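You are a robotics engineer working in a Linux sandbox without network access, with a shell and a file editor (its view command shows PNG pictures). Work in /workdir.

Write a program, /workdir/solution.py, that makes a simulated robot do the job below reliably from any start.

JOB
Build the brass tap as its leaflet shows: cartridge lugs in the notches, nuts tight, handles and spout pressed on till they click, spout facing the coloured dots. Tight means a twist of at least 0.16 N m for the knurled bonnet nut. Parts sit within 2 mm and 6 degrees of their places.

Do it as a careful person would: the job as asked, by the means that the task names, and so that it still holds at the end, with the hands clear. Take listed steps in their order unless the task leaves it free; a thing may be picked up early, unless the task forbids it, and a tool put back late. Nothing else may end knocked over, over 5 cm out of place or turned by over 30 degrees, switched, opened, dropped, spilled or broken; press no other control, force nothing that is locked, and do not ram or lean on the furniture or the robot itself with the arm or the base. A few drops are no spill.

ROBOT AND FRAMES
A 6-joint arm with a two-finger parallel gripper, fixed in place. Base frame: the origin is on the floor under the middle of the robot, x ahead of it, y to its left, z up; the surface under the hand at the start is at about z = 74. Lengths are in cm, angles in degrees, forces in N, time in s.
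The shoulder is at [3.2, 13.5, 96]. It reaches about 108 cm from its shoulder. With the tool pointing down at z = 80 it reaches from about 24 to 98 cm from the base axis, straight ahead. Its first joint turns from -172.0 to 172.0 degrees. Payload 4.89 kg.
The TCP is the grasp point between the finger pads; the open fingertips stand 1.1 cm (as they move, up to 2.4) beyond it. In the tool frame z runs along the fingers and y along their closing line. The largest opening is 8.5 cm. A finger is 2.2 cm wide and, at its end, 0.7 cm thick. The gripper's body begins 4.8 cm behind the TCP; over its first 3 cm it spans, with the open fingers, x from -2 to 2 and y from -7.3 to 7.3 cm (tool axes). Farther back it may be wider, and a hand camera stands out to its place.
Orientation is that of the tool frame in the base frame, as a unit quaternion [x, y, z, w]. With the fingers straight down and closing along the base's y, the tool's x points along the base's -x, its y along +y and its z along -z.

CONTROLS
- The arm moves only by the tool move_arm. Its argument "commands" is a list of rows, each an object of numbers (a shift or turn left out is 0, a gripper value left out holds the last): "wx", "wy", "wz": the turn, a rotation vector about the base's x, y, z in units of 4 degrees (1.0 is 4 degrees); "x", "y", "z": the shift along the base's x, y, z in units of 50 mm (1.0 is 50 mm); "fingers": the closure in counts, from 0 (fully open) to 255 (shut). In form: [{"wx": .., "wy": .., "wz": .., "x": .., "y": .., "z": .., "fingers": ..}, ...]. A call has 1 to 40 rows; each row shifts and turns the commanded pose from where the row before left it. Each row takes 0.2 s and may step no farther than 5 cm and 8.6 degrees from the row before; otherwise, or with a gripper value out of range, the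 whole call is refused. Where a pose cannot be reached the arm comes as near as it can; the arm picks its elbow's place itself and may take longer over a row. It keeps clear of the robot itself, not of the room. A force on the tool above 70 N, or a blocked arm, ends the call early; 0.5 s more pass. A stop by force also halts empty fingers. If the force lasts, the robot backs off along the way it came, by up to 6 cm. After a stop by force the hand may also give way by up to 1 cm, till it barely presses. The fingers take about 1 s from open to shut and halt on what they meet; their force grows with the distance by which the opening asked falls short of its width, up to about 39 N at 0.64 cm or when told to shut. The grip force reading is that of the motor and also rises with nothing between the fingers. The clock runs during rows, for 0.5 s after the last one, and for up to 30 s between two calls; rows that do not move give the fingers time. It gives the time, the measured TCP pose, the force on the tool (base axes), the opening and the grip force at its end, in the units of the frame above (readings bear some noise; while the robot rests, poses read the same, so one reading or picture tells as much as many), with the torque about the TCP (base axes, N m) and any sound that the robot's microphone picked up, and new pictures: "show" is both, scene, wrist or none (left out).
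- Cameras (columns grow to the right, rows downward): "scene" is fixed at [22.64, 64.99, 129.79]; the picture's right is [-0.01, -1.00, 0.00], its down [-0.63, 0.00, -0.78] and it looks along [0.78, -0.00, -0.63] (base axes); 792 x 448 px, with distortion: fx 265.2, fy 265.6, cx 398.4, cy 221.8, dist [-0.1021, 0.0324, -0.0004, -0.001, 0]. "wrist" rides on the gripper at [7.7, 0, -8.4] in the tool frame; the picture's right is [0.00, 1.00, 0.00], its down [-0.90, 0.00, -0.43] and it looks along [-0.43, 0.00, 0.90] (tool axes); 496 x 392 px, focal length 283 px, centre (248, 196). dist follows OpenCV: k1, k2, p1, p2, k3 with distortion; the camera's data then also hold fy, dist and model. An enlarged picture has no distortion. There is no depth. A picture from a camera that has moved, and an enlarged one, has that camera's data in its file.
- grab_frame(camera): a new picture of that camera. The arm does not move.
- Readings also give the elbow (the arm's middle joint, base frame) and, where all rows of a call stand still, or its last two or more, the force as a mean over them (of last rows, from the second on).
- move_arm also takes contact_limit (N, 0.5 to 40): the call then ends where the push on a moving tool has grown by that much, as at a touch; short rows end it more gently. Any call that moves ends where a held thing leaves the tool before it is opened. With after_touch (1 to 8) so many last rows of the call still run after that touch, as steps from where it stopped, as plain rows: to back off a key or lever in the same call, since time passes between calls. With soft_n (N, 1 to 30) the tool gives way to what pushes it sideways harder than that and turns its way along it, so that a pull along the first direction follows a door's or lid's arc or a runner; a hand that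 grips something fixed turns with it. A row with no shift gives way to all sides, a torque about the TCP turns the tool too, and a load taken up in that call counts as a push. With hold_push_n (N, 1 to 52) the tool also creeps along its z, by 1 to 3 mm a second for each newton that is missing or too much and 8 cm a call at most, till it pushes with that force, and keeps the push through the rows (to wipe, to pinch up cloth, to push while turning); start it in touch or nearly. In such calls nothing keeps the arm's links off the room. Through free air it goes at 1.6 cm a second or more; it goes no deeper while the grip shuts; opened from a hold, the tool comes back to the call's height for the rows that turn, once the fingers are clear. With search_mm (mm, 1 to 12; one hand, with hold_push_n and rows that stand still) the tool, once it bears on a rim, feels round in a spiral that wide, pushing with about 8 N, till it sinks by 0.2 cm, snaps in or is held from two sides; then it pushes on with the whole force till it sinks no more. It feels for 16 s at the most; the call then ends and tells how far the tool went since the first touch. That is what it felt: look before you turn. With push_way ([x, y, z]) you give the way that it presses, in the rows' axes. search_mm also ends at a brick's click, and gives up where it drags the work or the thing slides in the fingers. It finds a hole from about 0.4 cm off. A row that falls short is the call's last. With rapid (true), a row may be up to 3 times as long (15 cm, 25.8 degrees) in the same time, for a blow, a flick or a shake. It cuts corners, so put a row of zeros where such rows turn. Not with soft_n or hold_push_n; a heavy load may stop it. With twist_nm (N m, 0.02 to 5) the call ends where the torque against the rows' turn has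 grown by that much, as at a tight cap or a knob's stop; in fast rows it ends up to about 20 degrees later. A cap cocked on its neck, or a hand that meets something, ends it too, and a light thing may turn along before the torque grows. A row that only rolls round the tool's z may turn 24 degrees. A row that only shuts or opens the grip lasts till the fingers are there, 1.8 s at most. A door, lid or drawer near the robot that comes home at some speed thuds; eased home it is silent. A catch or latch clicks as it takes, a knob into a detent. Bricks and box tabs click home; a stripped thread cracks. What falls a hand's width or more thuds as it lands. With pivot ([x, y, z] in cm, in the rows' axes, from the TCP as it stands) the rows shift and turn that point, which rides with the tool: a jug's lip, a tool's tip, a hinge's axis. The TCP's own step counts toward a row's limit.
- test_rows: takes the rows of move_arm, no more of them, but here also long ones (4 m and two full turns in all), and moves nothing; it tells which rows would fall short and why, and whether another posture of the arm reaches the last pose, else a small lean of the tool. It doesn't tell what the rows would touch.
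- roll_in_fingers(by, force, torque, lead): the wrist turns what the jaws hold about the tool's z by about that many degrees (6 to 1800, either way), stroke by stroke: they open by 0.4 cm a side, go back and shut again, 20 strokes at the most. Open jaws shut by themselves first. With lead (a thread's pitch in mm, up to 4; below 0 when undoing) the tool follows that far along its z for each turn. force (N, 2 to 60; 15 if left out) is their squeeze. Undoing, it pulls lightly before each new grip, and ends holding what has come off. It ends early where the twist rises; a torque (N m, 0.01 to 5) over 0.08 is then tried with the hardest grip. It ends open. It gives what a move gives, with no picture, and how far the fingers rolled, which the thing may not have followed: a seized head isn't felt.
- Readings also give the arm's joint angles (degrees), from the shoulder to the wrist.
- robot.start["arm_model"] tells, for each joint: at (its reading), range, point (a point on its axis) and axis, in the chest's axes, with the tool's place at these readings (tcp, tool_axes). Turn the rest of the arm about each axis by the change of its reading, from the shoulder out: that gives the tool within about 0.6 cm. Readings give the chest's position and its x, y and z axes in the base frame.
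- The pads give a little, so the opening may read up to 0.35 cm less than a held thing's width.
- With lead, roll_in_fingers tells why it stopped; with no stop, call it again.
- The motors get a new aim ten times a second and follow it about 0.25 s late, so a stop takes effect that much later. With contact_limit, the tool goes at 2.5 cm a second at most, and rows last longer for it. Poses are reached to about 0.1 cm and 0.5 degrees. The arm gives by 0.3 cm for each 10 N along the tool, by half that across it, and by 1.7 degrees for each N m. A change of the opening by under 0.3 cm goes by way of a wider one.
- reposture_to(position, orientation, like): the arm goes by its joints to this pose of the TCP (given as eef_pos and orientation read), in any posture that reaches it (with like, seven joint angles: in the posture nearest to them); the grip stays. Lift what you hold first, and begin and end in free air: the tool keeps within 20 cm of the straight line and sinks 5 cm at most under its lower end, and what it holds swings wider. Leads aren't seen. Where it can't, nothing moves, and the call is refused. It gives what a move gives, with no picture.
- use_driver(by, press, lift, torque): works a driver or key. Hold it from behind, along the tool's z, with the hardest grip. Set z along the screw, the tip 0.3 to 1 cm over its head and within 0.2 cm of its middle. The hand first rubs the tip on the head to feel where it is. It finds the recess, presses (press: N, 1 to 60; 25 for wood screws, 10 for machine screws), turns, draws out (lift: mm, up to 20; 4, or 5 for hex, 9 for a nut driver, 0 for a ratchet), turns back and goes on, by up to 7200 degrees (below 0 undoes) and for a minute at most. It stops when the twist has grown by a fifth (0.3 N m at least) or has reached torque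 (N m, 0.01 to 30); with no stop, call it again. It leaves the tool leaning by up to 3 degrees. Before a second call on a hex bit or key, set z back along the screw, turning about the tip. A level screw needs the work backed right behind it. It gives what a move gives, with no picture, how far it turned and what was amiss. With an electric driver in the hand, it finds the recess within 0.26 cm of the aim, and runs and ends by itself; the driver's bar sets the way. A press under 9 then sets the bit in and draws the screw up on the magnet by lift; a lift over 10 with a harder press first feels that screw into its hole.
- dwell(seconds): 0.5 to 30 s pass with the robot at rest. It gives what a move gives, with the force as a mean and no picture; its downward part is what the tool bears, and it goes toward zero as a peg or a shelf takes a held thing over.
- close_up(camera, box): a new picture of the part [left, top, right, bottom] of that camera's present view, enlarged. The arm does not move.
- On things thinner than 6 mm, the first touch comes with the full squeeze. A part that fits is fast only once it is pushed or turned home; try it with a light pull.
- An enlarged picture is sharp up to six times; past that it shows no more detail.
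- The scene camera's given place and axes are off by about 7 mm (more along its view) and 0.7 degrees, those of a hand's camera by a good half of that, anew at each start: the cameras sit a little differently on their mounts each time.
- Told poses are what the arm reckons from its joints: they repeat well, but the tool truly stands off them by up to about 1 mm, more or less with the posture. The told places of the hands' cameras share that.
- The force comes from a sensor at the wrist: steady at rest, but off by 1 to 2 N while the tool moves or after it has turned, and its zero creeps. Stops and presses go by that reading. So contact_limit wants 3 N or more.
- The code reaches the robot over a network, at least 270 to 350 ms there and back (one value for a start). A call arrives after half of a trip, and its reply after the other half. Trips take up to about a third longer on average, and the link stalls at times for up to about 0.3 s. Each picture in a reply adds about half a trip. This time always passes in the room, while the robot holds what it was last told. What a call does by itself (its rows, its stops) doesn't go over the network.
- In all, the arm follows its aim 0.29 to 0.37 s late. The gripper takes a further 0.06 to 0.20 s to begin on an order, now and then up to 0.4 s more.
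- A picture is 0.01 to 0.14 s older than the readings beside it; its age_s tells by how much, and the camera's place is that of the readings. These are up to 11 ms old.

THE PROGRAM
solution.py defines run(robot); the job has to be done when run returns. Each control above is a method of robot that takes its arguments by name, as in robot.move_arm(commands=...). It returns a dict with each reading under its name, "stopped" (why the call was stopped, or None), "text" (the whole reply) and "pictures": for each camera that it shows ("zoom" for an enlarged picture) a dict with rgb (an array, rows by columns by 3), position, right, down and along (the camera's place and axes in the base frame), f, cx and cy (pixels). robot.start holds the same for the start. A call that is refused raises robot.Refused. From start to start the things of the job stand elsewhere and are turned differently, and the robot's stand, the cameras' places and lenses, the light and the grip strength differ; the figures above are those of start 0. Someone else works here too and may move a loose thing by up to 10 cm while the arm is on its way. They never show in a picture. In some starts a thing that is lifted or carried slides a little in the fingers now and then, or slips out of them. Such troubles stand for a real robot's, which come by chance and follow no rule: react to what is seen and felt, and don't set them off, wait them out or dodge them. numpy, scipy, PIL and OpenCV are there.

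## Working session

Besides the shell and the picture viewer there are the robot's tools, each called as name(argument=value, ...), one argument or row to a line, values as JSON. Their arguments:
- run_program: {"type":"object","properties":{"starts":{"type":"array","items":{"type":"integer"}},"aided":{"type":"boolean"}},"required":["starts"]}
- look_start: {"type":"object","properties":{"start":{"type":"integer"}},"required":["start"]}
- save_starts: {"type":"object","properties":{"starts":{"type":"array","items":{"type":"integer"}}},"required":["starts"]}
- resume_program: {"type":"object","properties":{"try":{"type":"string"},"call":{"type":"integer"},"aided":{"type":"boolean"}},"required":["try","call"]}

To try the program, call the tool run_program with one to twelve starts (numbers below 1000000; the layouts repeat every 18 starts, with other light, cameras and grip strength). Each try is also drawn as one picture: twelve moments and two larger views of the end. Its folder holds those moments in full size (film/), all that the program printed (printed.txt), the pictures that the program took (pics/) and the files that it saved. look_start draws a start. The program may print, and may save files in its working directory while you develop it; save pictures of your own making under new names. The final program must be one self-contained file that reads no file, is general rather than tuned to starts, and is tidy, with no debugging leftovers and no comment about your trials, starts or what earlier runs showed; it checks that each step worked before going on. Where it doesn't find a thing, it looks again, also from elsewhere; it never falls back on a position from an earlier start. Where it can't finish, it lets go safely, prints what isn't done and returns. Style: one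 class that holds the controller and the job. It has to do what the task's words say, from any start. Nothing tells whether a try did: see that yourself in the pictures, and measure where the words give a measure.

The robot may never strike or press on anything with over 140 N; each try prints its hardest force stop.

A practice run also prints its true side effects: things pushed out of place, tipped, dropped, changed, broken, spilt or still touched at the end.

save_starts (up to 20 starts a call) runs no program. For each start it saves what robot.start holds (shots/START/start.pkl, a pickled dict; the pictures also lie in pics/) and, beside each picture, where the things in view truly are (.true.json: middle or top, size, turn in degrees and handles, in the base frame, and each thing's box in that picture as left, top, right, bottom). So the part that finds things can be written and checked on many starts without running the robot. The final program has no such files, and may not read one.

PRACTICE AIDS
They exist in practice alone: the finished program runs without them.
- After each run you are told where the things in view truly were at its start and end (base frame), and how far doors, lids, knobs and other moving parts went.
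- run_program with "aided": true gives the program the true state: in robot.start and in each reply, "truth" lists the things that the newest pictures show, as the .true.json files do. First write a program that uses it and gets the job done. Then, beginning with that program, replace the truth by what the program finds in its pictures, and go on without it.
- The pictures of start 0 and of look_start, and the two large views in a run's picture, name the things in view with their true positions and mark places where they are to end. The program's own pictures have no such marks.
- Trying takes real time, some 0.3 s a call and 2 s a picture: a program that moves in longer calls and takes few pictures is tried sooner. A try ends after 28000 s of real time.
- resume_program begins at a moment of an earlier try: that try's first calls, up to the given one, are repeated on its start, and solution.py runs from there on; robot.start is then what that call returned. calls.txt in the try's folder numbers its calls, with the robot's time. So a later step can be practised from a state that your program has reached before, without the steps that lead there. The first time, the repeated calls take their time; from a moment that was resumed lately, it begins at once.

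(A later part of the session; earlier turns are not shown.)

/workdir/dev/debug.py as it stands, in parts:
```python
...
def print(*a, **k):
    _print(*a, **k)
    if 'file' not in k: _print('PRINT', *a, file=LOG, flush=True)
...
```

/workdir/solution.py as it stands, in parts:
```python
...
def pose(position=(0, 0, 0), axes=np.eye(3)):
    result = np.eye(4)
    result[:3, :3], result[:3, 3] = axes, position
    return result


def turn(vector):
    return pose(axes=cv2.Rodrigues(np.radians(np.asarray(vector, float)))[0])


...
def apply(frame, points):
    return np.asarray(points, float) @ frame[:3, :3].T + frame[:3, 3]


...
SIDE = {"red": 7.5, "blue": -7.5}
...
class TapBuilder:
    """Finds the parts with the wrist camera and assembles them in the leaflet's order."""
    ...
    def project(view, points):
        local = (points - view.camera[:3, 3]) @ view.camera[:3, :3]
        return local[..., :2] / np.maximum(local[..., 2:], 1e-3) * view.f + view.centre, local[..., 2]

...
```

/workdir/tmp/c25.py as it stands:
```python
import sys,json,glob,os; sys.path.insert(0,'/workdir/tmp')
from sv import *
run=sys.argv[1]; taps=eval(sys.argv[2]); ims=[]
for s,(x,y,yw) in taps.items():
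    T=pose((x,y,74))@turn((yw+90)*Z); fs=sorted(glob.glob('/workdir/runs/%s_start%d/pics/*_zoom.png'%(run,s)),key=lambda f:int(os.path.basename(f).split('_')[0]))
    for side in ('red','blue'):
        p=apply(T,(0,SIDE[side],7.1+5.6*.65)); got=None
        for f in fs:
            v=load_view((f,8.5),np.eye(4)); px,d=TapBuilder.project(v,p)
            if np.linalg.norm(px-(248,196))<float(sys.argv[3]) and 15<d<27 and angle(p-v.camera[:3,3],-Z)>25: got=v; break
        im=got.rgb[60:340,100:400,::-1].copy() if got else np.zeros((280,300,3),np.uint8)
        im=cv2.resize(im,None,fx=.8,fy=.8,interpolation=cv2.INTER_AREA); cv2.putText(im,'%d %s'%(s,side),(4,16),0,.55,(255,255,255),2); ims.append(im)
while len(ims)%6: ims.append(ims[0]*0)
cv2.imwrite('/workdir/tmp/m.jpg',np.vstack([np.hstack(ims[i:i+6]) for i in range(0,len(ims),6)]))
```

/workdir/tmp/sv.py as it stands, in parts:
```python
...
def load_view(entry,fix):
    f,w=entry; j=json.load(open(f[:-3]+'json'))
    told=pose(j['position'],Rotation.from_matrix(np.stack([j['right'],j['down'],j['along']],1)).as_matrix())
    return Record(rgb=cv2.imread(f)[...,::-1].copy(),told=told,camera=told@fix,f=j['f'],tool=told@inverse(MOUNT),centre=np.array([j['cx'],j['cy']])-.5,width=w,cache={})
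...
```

```bash
cd /workdir && cmp solution.py solution_e22.py && echo same && wc solution.py && export OMP_NUM_THREADS=1 OPENBLAS_NUM_THREADS=1 && python3 tmp/c25.py 036 "{135:(66.9,6.5,-90),200:(66.9,11.5,-90),201:(56.9,11.5,-90),202:(61.9,16.5,-90),203:(61.9,11.5,-90),204:(61.9,11.5,-90),205:(56.9,16.5,-90),206:(61.9,21.5,-90),207:(66.9,6.5,-90),208:(71.9,21.5,-90),209:(71.9,21.5,-90),210:(61.9,6.5,-90)}" 60
```

```text
same
 1634 10972 91804 solution.py
```

View /workdir/tmp/m.jpg

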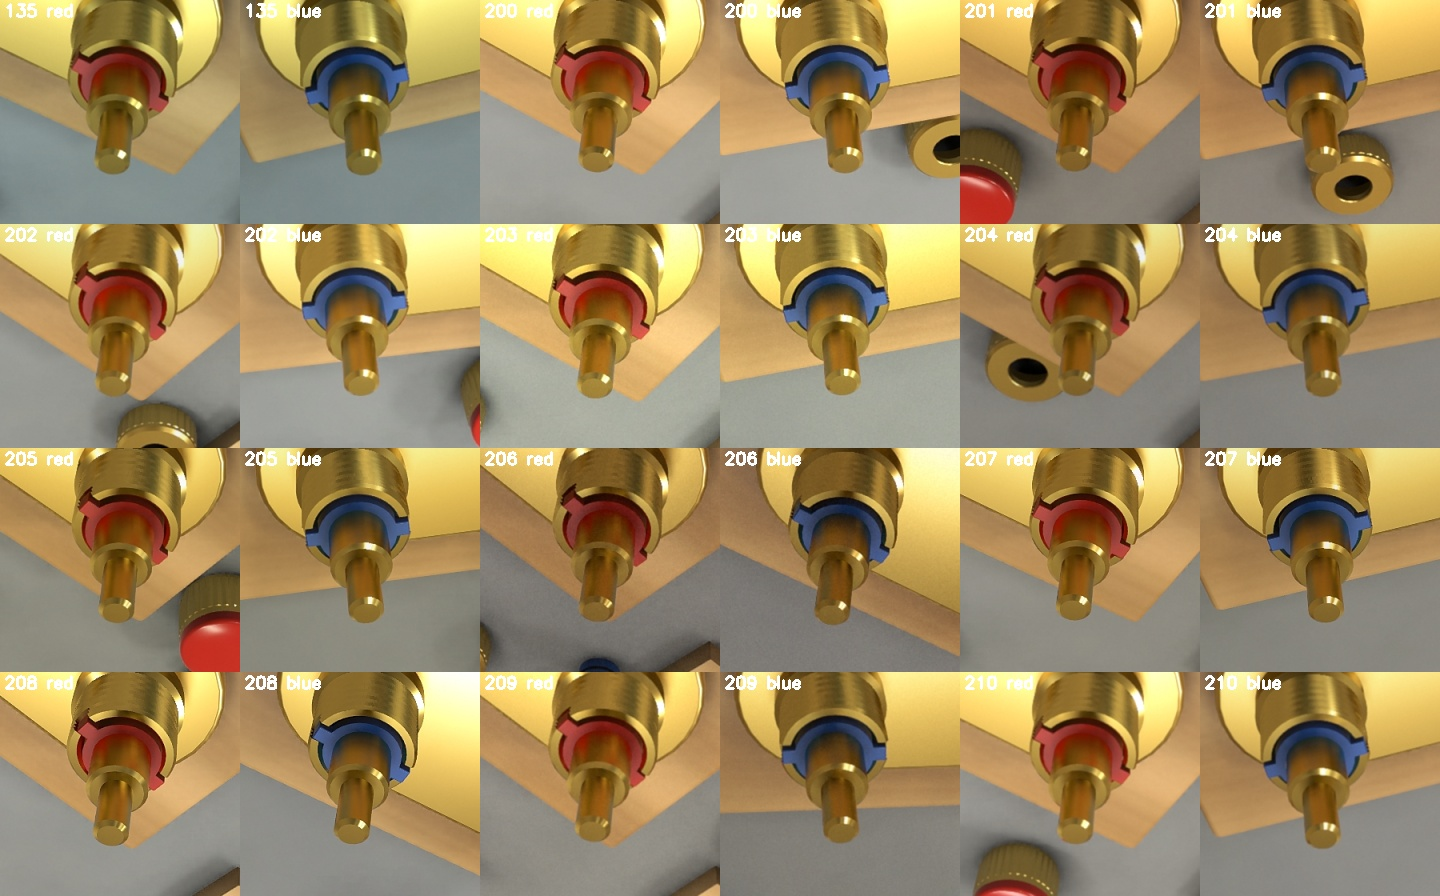

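run_program(
  starts=[211,212,213,214,215,216,217,218,219,220,221,222],
  aided=false,
)

```text
start 211: the program ran to its end; ended at 818 s after 331 calls; force stops 0; side effects: none; picture: runs/037_start211/film.png
truly, at the start (base frame, cm): red valve cartridge middle [45.1, 24.0, 75.0], turned -92.0 degrees; blue valve cartridge middle [65.4, 45.9, 78.0], turned 66.0 degrees; spout collar middle [67.9, 15.6, 76.2], turned 145.0 degrees; knurled bonnet nut middle [70.2, 33.9, 76.0], turned -12.0 degrees; red tap handle middle [53.7, 35.8, 76.7], turned -10.0 degrees; knurled bonnet nut middle [53.1, 43.8, 76.0], turned -38.0 degrees; blue tap handle middle [80.1, 41.6, 75.5], turned 164.0 degrees; brass spout middle [58.7, -15.5, 77.3], turned 98.0 degrees
truly, at the end (base frame, cm): spout collar middle [56.9, 11.5, 82.1], turned 100.0 degrees; knurled bonnet nut middle [56.9, 19.0, 83.4], turned -26.0 degrees; red tap handle middle [56.9, 19.0, 86.0], turned -39.0 degrees; knurled bonnet nut middle [56.9, 4.0, 83.4], turned -74.0 degrees; blue tap handle middle [56.9, 4.0, 86.0], turned 153.0 degrees; brass spout middle [52.2, 11.5, 92.3], turned -89.0 degrees; tap body middle [56.9, 11.5, 79.7], turned -90.0 degrees
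Setback: the fingers did not close on the collar as planned.
The tap is built.

start 212: the program ran to its end; ended at 739 s after 290 calls; force stops 0; side effects: none; picture: runs/037_start212/film.png
truly, at the start (base frame, cm): red valve cartridge middle [70.4, 16.5, 78.0], turned -139.0 degrees; blue valve cartridge middle [79.7, 26.1, 78.0], turned 124.0 degrees; spout collar middle [75.5, 6.3, 76.2], turned 148.0 degrees; knurled bonnet nut middle [53.8, 45.6, 76.0], turned -90.0 degrees; red tap handle middle [51.3, 33.7, 76.2], turned 103.0 degrees; knurled bonnet nut middle [56.8, 39.2, 76.0], turned -81.0 degrees; blue tap handle middle [75.0, 32.6, 76.7], turned 116.0 degrees; brass spout middle [63.7, -15.5, 77.3], turned 98.0 degrees; tap body middle [61.9, 11.5, 79.7], turned -90.0 degrees
truly, at the end (base frame, cm): spout collar middle [61.9, 11.5, 82.1], turned 111.0 degrees; knurled bonnet nut middle [61.9, 4.0, 83.4], turned -135.0 degrees; red tap handle middle [61.9, 19.0, 86.0], turned 74.0 degrees; knurled bonnet nut middle [61.9, 19.0, 83.4], turned -112.0 degrees; blue tap handle middle [61.9, 4.0, 86.0], turned 98.0 degrees; brass spout middle [57.1, 11.4, 92.3], turned -89.0 degrees; tap body middle [61.9, 11.5, 79.7], turned -90.0 degrees
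The tap is built.

start 213: the program ran to its end; ended at 765 s after 299 calls; force stops 0; side effects: none; picture: runs/037_start213/film.png
truly, at the start (base frame, cm): red valve cartridge middle [73.6, 15.2, 78.0], turned 2.0 degrees; blue valve cartridge middle [65.6, 40.0, 78.0], turned -104.0 degrees; spout collar middle [76.5, -5.1, 76.2], turned 75.0 degrees; knurled bonnet nut middle [51.3, 18.0, 75.4], turned 64.0 degrees; red tap handle middle [73.6, 32.6, 76.7], turned -105.0 degrees; knurled bonnet nut middle [51.1, 33.9, 75.4], turned -120.0 degrees; blue tap handle middle [53.0, 50.6, 76.7], turned 53.0 degrees; brass spout middle [63.7, -10.5, 77.3], turned 98.0 degrees; tap body middle [61.9, 16.5, 79.7], turned -90.0 degrees
truly, at the end (base frame, cm): spout collar middle [62.0, 16.5, 82.1], turned 133.0 degrees; knurled bonnet nut middle [61.9, 9.0, 83.4], turned 46.0 degrees; red tap handle middle [61.9, 24.1, 86.0], turned -81.0 degrees; knurled bonnet nut middle [61.9, 24.0, 83.4], turned -137.0 degrees; blue tap handle middle [61.9, 9.1, 86.0], turned 24.0 degrees; brass spout middle [57.2, 16.5, 92.3], turned -90.0 degrees; tap body middle [61.9, 16.5, 79.7], turned -90.0 degrees
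The tap is built.

start 214: the program ran to its end; ended at 827 s after 328 calls; force stops 0; side effects: none; picture: runs/037_start214/film.png
truly, at the start (base frame, cm): red valve cartridge middle [80.8, 33.1, 76.8], turned -31.0 degrees; blue valve cartridge middle [69.3, 18.7, 78.0], turned 22.0 degrees; spout collar middle [74.5, -15.3, 76.2], turned -102.0 degrees; knurled bonnet nut middle [60.3, 30.2, 76.0], turned 44.0 degrees; red tap handle middle [48.4, 28.0, 76.7], turned -81.0 degrees; knurled bonnet nut middle [58.8, 38.4, 76.0], turned -164.0 degrees; blue tap handle middle [70.8, 13.5, 76.7], turned 109.0 degrees; brass spout middle [58.7, -20.4, 77.3], turned 98.0 degrees; tap body middle [56.9, 6.5, 79.7], turned -90.0 degrees; grey parts board middle [62.9, 6.5, 75.2], turned -90.0 degrees; tap leaflet middle [90.3, 4.6, 87.3], turned -92.0 degrees
truly, at the end (base frame, cm): spout collar middle [56.9, 6.5, 82.1], turned -103.0 degrees; knurled bonnet nut middle [56.9, -1.0, 83.4], turned 10.0 degrees; red tap handle middle [57.0, 14.0, 86.0], turned -99.0 degrees; knurled bonnet nut middle [56.9, 14.0, 83.4], turned 165.0 degrees; blue tap handle middle [56.9, -1.0, 86.0], turned 106.0 degrees; brass spout middle [52.2, 6.5, 92.3], turned -90.0 degrees; tap body middle [56.9, 6.5, 79.7], turned -90.0 degrees
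Setback: the collar is no longer where it was seen.
Setback: the collar left the fingers.
The tap is built.

start 215: the program ran to its end; ended at 833 s after 314 calls; force stops 0; side effects: none; picture: runs/037_start215/film.png
truly, at the start (base frame, cm): red valve cartridge middle [36.3, 83.2, 76.8], turned -123.0 degrees; blue valve cartridge middle [44.2, 65.8, 78.0], turned -76.0 degrees; spout collar middle [70.6, 40.4, 76.2], turned -144.0 degrees; knurled bonnet nut middle [58.7, 48.9, 76.0], turned 134.0 degrees; red tap handle middle [55.3, 56.6, 76.7], turned 31.0 degrees; knurled bonnet nut middle [30.4, 86.3, 75.4], turned -178.0 degrees; blue tap handle middle [23.8, 75.6, 76.7], turned 136.0 degrees; brass spout middle [63.0, 27.0, 77.3], turned 146.0 degrees; tap body middle [42.7, 44.8, 79.7], turned -45.0 degrees; grey parts board middle [47.0, 49.1, 75.2], turned -45.0 degrees; tap leaflet middle [67.1, 69.0, 87.3], turned -43.0 degrees
truly, at the end (base frame, cm): spout collar middle [42.7, 44.8, 82.1], turned -171.0 degrees; knurled bonnet nut middle [37.4, 50.2, 83.4], turned 147.0 degrees; red tap handle middle [37.5, 50.2, 86.0], turned 37.0 degrees; knurled bonnet nut middle [48.0, 39.5, 83.4], turned 127.0 degrees; blue tap handle middle [48.0, 39.6, 86.0], turned 61.0 degrees; brass spout middle [39.3, 41.5, 92.3], turned -45.0 degrees; tap body middle [42.7, 44.8, 79.7], turned -45.0 degrees
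The tap is built.

start 216: the program ran to its end; ended at 1108 s after 457 calls; force stops 0; side effects: none; picture: runs/037_start216/film.png
truly, at the start (base frame, cm): red valve cartridge middle [49.0, 54.8, 78.0], turned -127.0 degrees; blue valve cartridge middle [51.1, 71.1, 76.8], turned -45.0 degrees; spout collar middle [59.7, 13.2, 75.8], turned -143.0 degrees; knurled bonnet nut middle [65.4, 40.5, 76.0], turned 85.0 degrees; red tap handle middle [34.1, 44.8, 76.7], turned -134.0 degrees; knurled bonnet nut middle [46.7, 59.7, 76.0], turned 119.0 degrees; blue tap handle middle [54.7, 50.5, 76.7], turned -112.0 degrees; brass spout middle [77.2, 12.9, 77.3], turned 144.0 degrees; tap body middle [56.9, 30.7, 79.7], turned -45.0 degrees; grey parts board middle [61.1, 34.9, 75.2], turned -45.0 degrees
truly, at the end (base frame, cm): spout collar middle [56.9, 30.6, 82.1], turned -163.0 degrees; knurled bonnet nut middle [51.5, 36.0, 83.4], turned 79.0 degrees; red tap handle middle [51.5, 36.0, 86.0], turned -151.0 degrees; knurled bonnet nut middle [62.1, 25.4, 83.4], turned 87.0 degrees; blue tap handle middle [62.1, 25.4, 86.0], turned 140.0 degrees; brass spout middle [53.5, 27.3, 92.3], turned -44.0 degrees; tap body middle [56.8, 30.7, 79.7], turned -45.0 degrees
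Setback: the handle left the fingers.
Setback: the handle left the fingers.
Setback: the spout has shifted in the fingers.
The tap is built.

start 217: the program ran to its end; ended at 818 s after 334 calls; force stops 0; side effects: none; picture: runs/037_start217/film.png
truly, at the start (base frame, cm): red valve cartridge middle [70.7, 18.6, 78.0], turned -142.0 degrees; blue valve cartridge middle [59.8, 44.1, 78.0], turned 122.0 degrees; spout collar middle [71.3, 5.5, 76.2], turned 178.0 degrees; knurled bonnet nut middle [77.8, 31.2, 76.0], turned -132.0 degrees; red tap handle middle [58.3, 32.7, 76.7], turned -99.0 degrees; knurled bonnet nut middle [72.0, 23.9, 76.0], turned 94.0 degrees; blue tap handle middle [76.4, 17.8, 76.7], turned -148.0 degrees; brass spout middle [63.7, -10.5, 77.3], turned 99.0 degrees; tap body middle [61.9, 16.5, 79.7], turned -90.0 degrees; grey parts board middle [67.9, 16.5, 75.2], turned -90.0 degrees
truly, at the end (base frame, cm): spout collar middle [62.0, 16.5, 82.1], turned -153.0 degrees; knurled bonnet nut middle [61.9, 24.0, 83.4], turned -140.0 degrees; red tap handle middle [61.9, 24.0, 86.0], turned -163.0 degrees; knurled bonnet nut middle [61.9, 9.0, 83.4], turned 45.0 degrees; blue tap handle middle [61.9, 9.0, 86.0], turned -157.0 degrees; brass spout middle [57.1, 16.4, 92.3], turned -89.0 degrees; tap body middle [61.9, 16.5, 79.7], turned -90.0 degrees
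Setback: the cartridge doesn't sit in its place.
The tap is built.

start 218: the program ran to its end; ended at 990 s after 415 calls; force stops 0; side effects: none; picture: runs/037_start218/film.png
truly, at the start (base frame, cm): red valve cartridge middle [69.6, 36.3, 78.0], turned 140.0 degrees; blue valve cartridge middle [90.1, 37.4, 76.8], turned 168.0 degrees; spout collar middle [90.1, -19.5, 75.6], turned 164.0 degrees; knurled bonnet nut middle [76.7, 7.7, 76.0], turned 171.0 degrees; red tap handle middle [84.6, 26.2, 76.7], turned -56.0 degrees; knurled bonnet nut middle [85.3, 47.1, 76.0], turned 57.0 degrees; blue tap handle middle [65.0, 29.1, 76.7], turned -40.0 degrees; brass spout middle [68.7, -15.5, 77.3], turned 100.0 degrees
truly, at the end (base frame, cm): spout collar middle [66.9, 11.5, 82.1], turned 133.0 degrees; knurled bonnet nut middle [66.9, 19.0, 83.4], turned 166.0 degrees; red tap handle middle [66.9, 19.0, 86.0], turned -65.0 degrees; knurled bonnet nut middle [66.9, 4.0, 83.4], turned 39.0 degrees; blue tap handle middle [66.9, 4.0, 86.0], turned -102.0 degrees; brass spout middle [62.2, 11.4, 92.3], turned -89.0 degrees; tap body middle [66.9, 11.5, 79.7], turned -90.0 degrees
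Setback: the cartridge left the fingers.
The tap is built.

start 219: the program ran to its end; ended at 755 s after 290 calls; force stops 0; side effects: none; picture: runs/037_start219/film.png
truly, at the start (base frame, cm): red valve cartridge middle [46.4, 22.6, 76.8], turned -56.0 degrees; blue valve cartridge middle [52.5, 46.9, 78.0], turned 166.0 degrees; spout collar middle [74.5, -9.9, 76.2], turned -29.0 degrees; knurled bonnet nut middle [68.2, 3.9, 76.0], turned -130.0 degrees; red tap handle middle [68.7, 21.0, 76.7], turned 115.0 degrees; knurled bonnet nut middle [71.7, 33.6, 76.0], turned 145.0 degrees; blue tap handle middle [82.8, 43.9, 75.5], turned -117.0 degrees; brass spout middle [58.7, -15.5, 77.3], turned 100.0 degrees
truly, at the end (base frame, cm): spout collar middle [56.9, 11.6, 82.1], turned 46.0 degrees; knurled bonnet nut middle [56.9, 4.0, 83.4], turned -137.0 degrees; red tap handle middle [56.9, 19.0, 86.0], turned 115.0 degrees; knurled bonnet nut middle [56.9, 19.0, 83.4], turned 150.0 degrees; blue tap handle middle [56.9, 4.0, 86.0], turned -149.0 degrees; brass spout middle [52.2, 11.5, 92.3], turned -90.0 degrees; tap body middle [56.9, 11.5, 79.7], turned -90.0 degrees
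The tap is built.

start 220: the program ran to its end; ended at 1026 s after 394 calls; force stops 0; side effects: none; picture: runs/037_start220/film.png
truly, at the start (base frame, cm): red valve cartridge middle [79.7, 18.7, 78.0], turned 145.0 degrees; blue valve cartridge middle [81.9, 58.2, 75.0], turned -177.0 degrees; spout collar middle [80.2, 6.8, 76.2], turned 137.0 degrees; knurled bonnet nut middle [51.1, 23.4, 75.4], turned -110.0 degrees; red tap handle middle [73.4, 15.0, 76.7], turned 31.0 degrees; knurled bonnet nut middle [71.6, 33.2, 76.0], turned -120.0 degrees; blue tap handle middle [49.6, 37.3, 75.8], turned -101.0 degrees; brass spout middle [63.7, -10.5, 77.3], turned 100.0 degrees
truly, at the end (base frame, cm): spout collar middle [62.0, 16.5, 82.1], turned -159.0 degrees; knurled bonnet nut middle [61.9, 9.0, 83.4], turned -137.0 degrees; red tap handle middle [62.0, 24.0, 86.0], turned 44.0 degrees; knurled bonnet nut middle [61.9, 24.0, 83.4], turned -75.0 degrees; blue tap handle middle [61.9, 9.0, 86.0], turned 88.0 degrees; brass spout middle [57.2, 16.5, 92.3], turned -89.0 degrees; tap body middle [61.9, 16.5, 79.7], turned -90.0 degrees
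Setback: the fingers did not close on the handle as planned.
The tap is built.

start 221: the program ran to its end; ended at 764 s after 285 calls; force stops 0; side effects: none; picture: runs/037_start221/film.png
truly, at the start (base frame, cm): red valve cartridge middle [86.1, 38.8, 76.8], turned -98.0 degrees; blue valve cartridge middle [81.7, 13.4, 78.0], turned -143.0 degrees; spout collar middle [77.7, -6.4, 76.2], turned -69.0 degrees; knurled bonnet nut middle [57.0, 34.9, 76.0], turned 99.0 degrees; red tap handle middle [63.3, 33.9, 76.7], turned -27.0 degrees; knurled bonnet nut middle [76.3, 19.3, 76.0], turned -112.0 degrees; blue tap handle middle [79.6, 42.4, 76.7], turned 33.0 degrees; brass spout middle [63.7, -15.5, 77.3], turned 100.0 degrees; tap body middle [61.9, 11.5, 79.7], turned -90.0 degrees; grey parts board middle [67.9, 11.5, 75.2], turned -90.0 degrees
truly, at the end (base frame, cm): spout collar middle [62.0, 11.5, 82.1], turned -110.0 degrees; knurled bonnet nut middle [61.9, 19.0, 83.4], turned 82.0 degrees; red tap handle middle [62.0, 19.0, 86.0], turned -37.0 degrees; knurled bonnet nut middle [61.9, 4.0, 83.4], turned -137.0 degrees; blue tap handle middle [62.0, 4.0, 86.0], turned 3.0 degrees; brass spout middle [57.2, 11.6, 92.3], turned -91.0 degrees; tap body middle [61.9, 11.5, 79.7], turned -90.0 degrees
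The tap is built.

start 222: the program ran to its end; ended at 724 s after 287 calls; force stops 0; side effects: none; picture: runs/037_start222/film.png
truly, at the start (base frame, cm): red valve cartridge middle [74.2, 40.4, 78.0], turned -88.0 degrees; blue valve cartridge middle [76.7, 16.4, 78.0], turned -83.0 degrees; spout collar middle [77.4, -24.0, 76.2], turned 41.0 degrees; knurled bonnet nut middle [70.7, 21.7, 76.0], turned 4.0 degrees; red tap handle middle [76.7, 45.8, 76.7], turned 36.0 degrees; knurled bonnet nut middle [86.7, 37.5, 74.8], turned -135.0 degrees; blue tap handle middle [58.3, 46.0, 76.7], turned 93.0 degrees; brass spout middle [63.7, -15.4, 77.3], turned 99.0 degrees; tap body middle [61.9, 11.5, 79.7], turned -90.0 degrees; grey parts board middle [67.9, 11.5, 75.2], turned -90.0 degrees
truly, at the end (base frame, cm): spout collar middle [62.0, 11.6, 82.1], turned 116.0 degrees; knurled bonnet nut middle [61.9, 4.0, 83.4], turned -19.0 degrees; red tap handle middle [61.9, 19.0, 86.0], turned 20.0 degrees; knurled bonnet nut middle [61.9, 19.0, 83.4], turned -144.0 degrees; blue tap handle middle [61.9, 4.0, 86.0], turned 62.0 degrees; brass spout middle [57.2, 11.5, 92.3], turned -89.0 degrees; tap body middle [61.9, 11.5, 79.7], turned -90.0 degrees
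The tap is built.
```

```bash
cd /workdir; export OMP_NUM_THREADS=1 OPENBLAS_NUM_THREADS=1 && cat tmp/c25.py; python3 tmp/c25.py 037 "{211:(56.9,11.5,-90),212:(61.9,11.5,-90),213:(61.9,16.5,-90),214:(56.9,6.5,-90),215:(42.7,44.8,-45),216:(56.9,30.7,-45),217:(61.9,16.5,-90),218:(66.9,11.5,-90),219:(56.9,11.5,-90),220:(61.9,16.5,-90),221:(61.9,11.5,-90),222:(61.9,11.5,-90)}" 60; head -c 1500 runs/037_start217/calls.txt; wc -l runs/037_start217/calls.txt
```

```text
import sys,json,glob,os; sys.path.insert(0,'/workdir/tmp')
from sv import *
run=sys.argv[1]; taps=eval(sys.argv[2]); ims=[]
for s,(x,y,yw) in taps.items():
    T=pose((x,y,74))@turn((yw+90)*Z); fs=sorted(glob.glob('/workdir/runs/%s_start%d/pics/*_zoom.png'%(run,s)),key=lambda f:int(os.path.basename(f).split('_')[0]))
    for side in ('red','blue'):
        p=apply(T,(0,SIDE[side],7.1+5.6*.65)); got=None
        for f in fs:
            v=load_view((f,8.5),np.eye(4)); px,d=TapBuilder.project(v,p)
            if np.linalg.norm(px-(248,196))<float(sys.argv[3]) and 15<d<27 and angle(p-v.camera[:3,3],-Z)>25: got=v; break
        im=got.rgb[60:340,100:400,::-1].copy() if got else np.zeros((280,300,3),np.uint8)
        im=cv2.resize(im,None,fx=.8,fy=.8,interpolation=cv2.INTER_AREA); cv2.putText(im,'%d %s'%(s,side),(4,16),0,.55,(255,255,255),2); ims.append(im)
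while len(ims)%6: ims.append(ims[0]*0)
cv2.imwrite('/workdir/tmp/m.jpg',np.vstack([np.hstack(ims[i:i+6]) for i in range(0,len(ims),6)]))
1 1.1 s move_arm
2 1.4 s grab_frame
3 3.6 s move_arm
4 3.9 s close_up
5 4.4 s close_up
6 6.2 s move_arm
7 6.5 s close_up
8 7.0 s close_up
9 10.4 s move_arm
10 10.8 s close_up
11 11.3 s close_up
12 14.3 s move_arm
13 14.6 s close_up
14 15.1 s close_up
15 20.1 s move_arm
16 20.4 s close_up
17 21.0 s close_up
18 24.4 s move_arm
19 24.7 s close_up
20 25.2 s close_up
21 28.2 s move_arm
22 28.6 s close_up
23 29.1 s close_up
24 32.3 s move_arm
25 32.6 s grab_frame
26 35.4 s move_arm
27 35.8 s grab_frame
28 38.5 s move_arm
29 38.8 s grab_frame
30 40.8 s move_arm
31 41.1 s grab_frame
32 43.9 s move_arm
33 44.2 s grab_frame
34 47.0 s move_arm
35 47.3 s grab_frame
36 50.5 s move_arm
37 51.0 s close_up
38 54.9 s move_arm
39 55.2 s close_up
40 62.1 s move_arm
41 62.5 s close_up
42 67.7 s move_arm
43 68.0 s close_up
44 72.8 s move_arm
45 74.9 s move_arm
46 75.2 s close_up
47 79.1 s move_arm
48 79.5 s close_up
49 85.5 s move_arm
50 87.7 s move_arm
51 88.9 s move_arm
52 89.2 s close_up
53 93.7 s move_arm
54 94.0 s close_up
55 97.6 s move_arm
56 98.0 s close_up
57 101.9 s move_arm
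58 102.2 s close_up
59 106.8 s move_arm
60 107.2 s close_up
61 112.7 s move_arm
62 113.0 s close_up
63 117.4 s move_arm
64 117.7 s close_up
65 120.2 s move_arm
66 120.6 s close_up
67 125.1 s move_arm
68 125.4 s close_up
69 131.9 s move_arm
70 132.2 s close_up
71 133.9 s move_arm
72 134.2 s close_up
73 136.4 s move_arm
74 136.7 s close_up
75 141.2 s move_arm
76 141.5 s close_up
77 148.3 s move_arm
78 148.6 s close_up334 runs/037_start217/calls.txt
```

View /workdir/tmp/m.jpg

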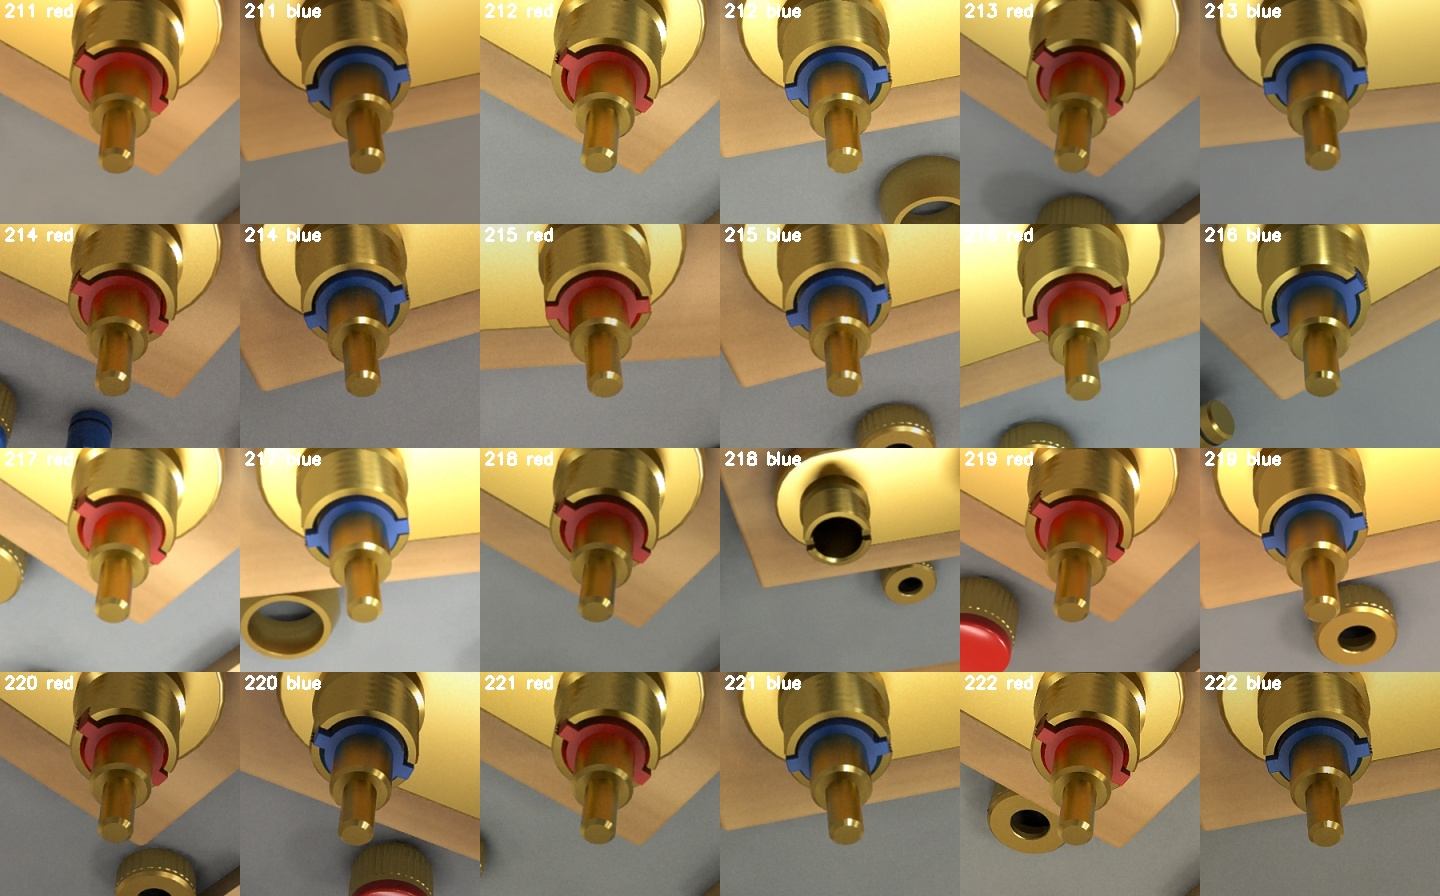

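View /workdir/runs/037_start216/film.png

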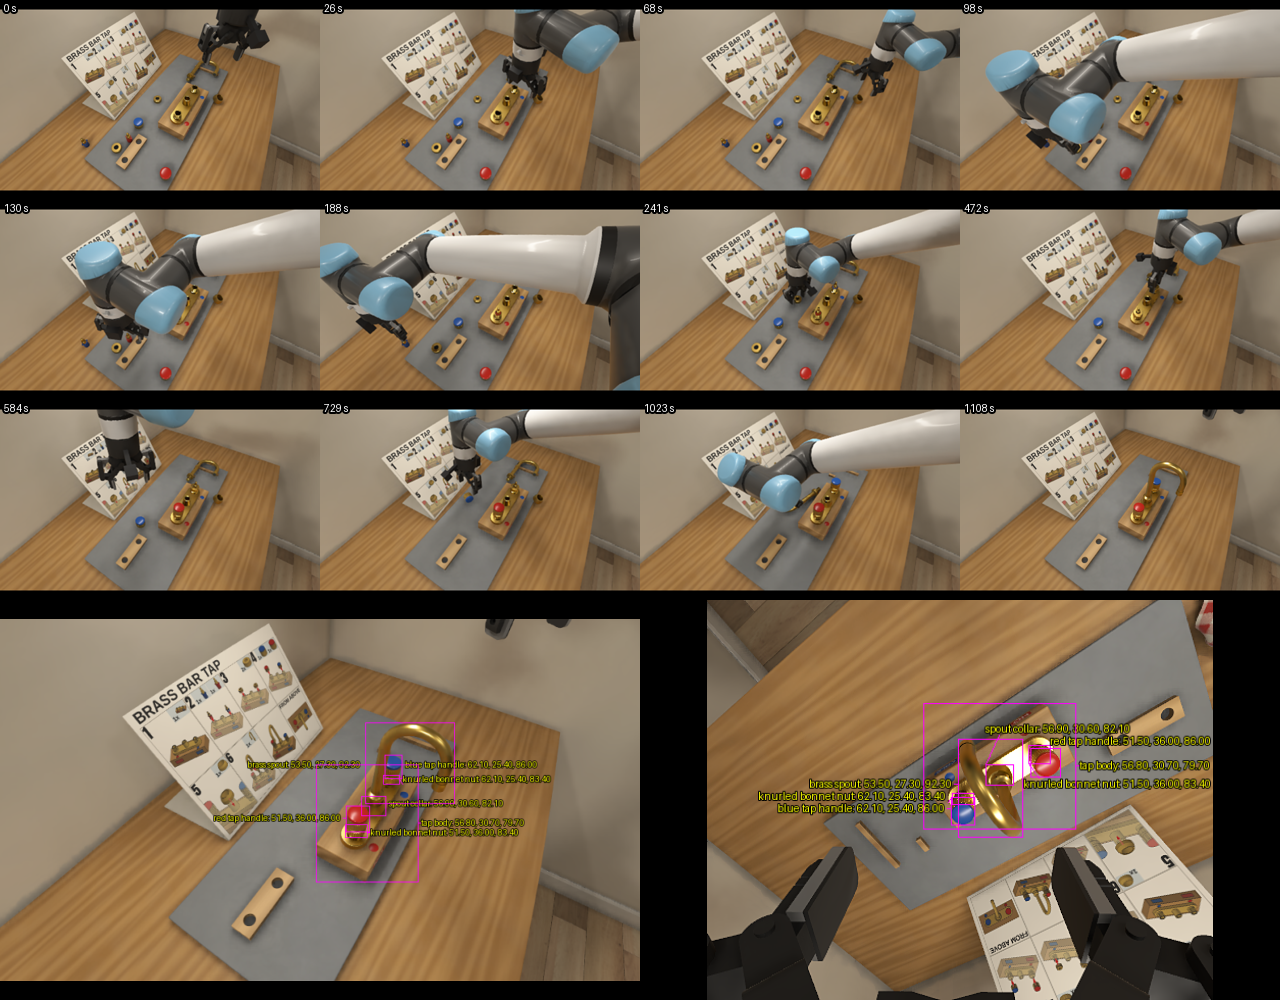

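```bash
cd /workdir && export OMP_NUM_THREADS=1 OPENBLAS_NUM_THREADS=1 && cat > tmp/c26.py <<'E'
import sys,json,glob,os; sys.path.insert(0,'/workdir/tmp')
from sv import *
run=sys.argv[1]; taps=eval(sys.argv[2]); ims=[]
for s,(x,y,yw,sides) in taps.items():
    T=pose((x,y,74))@turn((yw+90)*Z); fs=sorted(glob.glob('/workdir/runs/%s_start%d/pics/*_zoom.png'%(run,s)),key=lambda f:int(os.path.basename(f).split('_')[0]))
    for side in sides:
        p=apply(T,(0,SIDE[side],7.1+5.6*.65))
        for f in fs:
            v=load_view((f,8.5),np.eye(4)); px,d=TapBuilder.project(v,p)
            if np.linalg.norm(px-(248,196))<float(sys.argv[3]) and 10<d<30:
                im=v.rgb[60:340,100:400,::-1].copy()
                im=cv2.resize(im,None,fx=.8,fy=.8,interpolation=cv2.INTER_AREA); cv2.putText(im,'%d %s %s'%(s,side,os.path.basename(f).split('_')[0]),(4,16),0,.55,(255,255,255),2); ims.append(im)
while len(ims)%6: ims.append(ims[0]*0)
cv2.imwrite('/workdir/tmp/m.jpg',np.vstack([np.hstack(ims[i:i+6]) for i in range(0,len(ims),6)]))
print(len(ims))
E
python3 tmp/c26.py 037 "{217:(61.9,16.5,-90,('red','blue')),218:(66.9,11.5,-90,('blue',))}" 60; grep -n "sit in its place" -B22 -A6 solution.py | head -120
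```

```text
30
1521-            self.click_home(part)
1522-        self.let_go(part)
1523-        return self.clicked or part.kind not in CLICKING
1524-
1525-    def check_seat(self, part):
1526-        """Measures a part on the tap from two sides; it counts as fitted only if it sits in its place."""
1527-        seat, shape = self.seat_of(part.kind, part.side), self.shapes[part.kind]
1528-        big = part.kind == "spout"
1529-        views = self.two_views(apply(seat, shape.height * 0.65 * Z - big * BEND_RADIUS * X), 13 if big else 3.8)
1530-        self.forget(part)
1531-        screens = self.screens_near(seat[:3, 3])
1532-        windows = (0.5, 0.35, 0.25) * big + (0.15, 0.1, 0.07, 0.05)
1533-        frames = [self.refine(part.kind, pose(rise * Z) @ part.pose, views, windows, screens) for rise in (0, 0.3, 0.6)]
1534-        found = [(self.judge(part.kind, part.colour, frame, views, screens), frame) for frame in frames]
1535-        verdict, part.pose = max(found, key=lambda entry: entry[0][0])
1536-        if views and not self.convincing(verdict, on_tap=True):
1537-            self.lose_track(part)
1538-            raise RuntimeError(f"the {part.kind} is not to be seen in its place")
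1539-        error = inverse(seat) @ part.pose
1540-        turned = np.linalg.norm(turn_of(error)) if big else angle(error[:3, 2], Z)
1541-        if error[2, 3] > 0.18 or np.linalg.norm(error[:2, 3]) > (0.4 if big else 0.25) or turned > 5:
1542-            self.add_loose(part)
1543:            raise RuntimeError(f"the {part.kind} doesn't sit in its place")
1544-        self.fitted.append(part)
1545-
1546-    def take_part(self, kind, side):
1547-        """Finds a part and gets it into the hand in a grip that suits its place, putting it down to change grips."""
1548-        for _ in range(4):
1549-            self.look_for_parts([self.last_spot])
```

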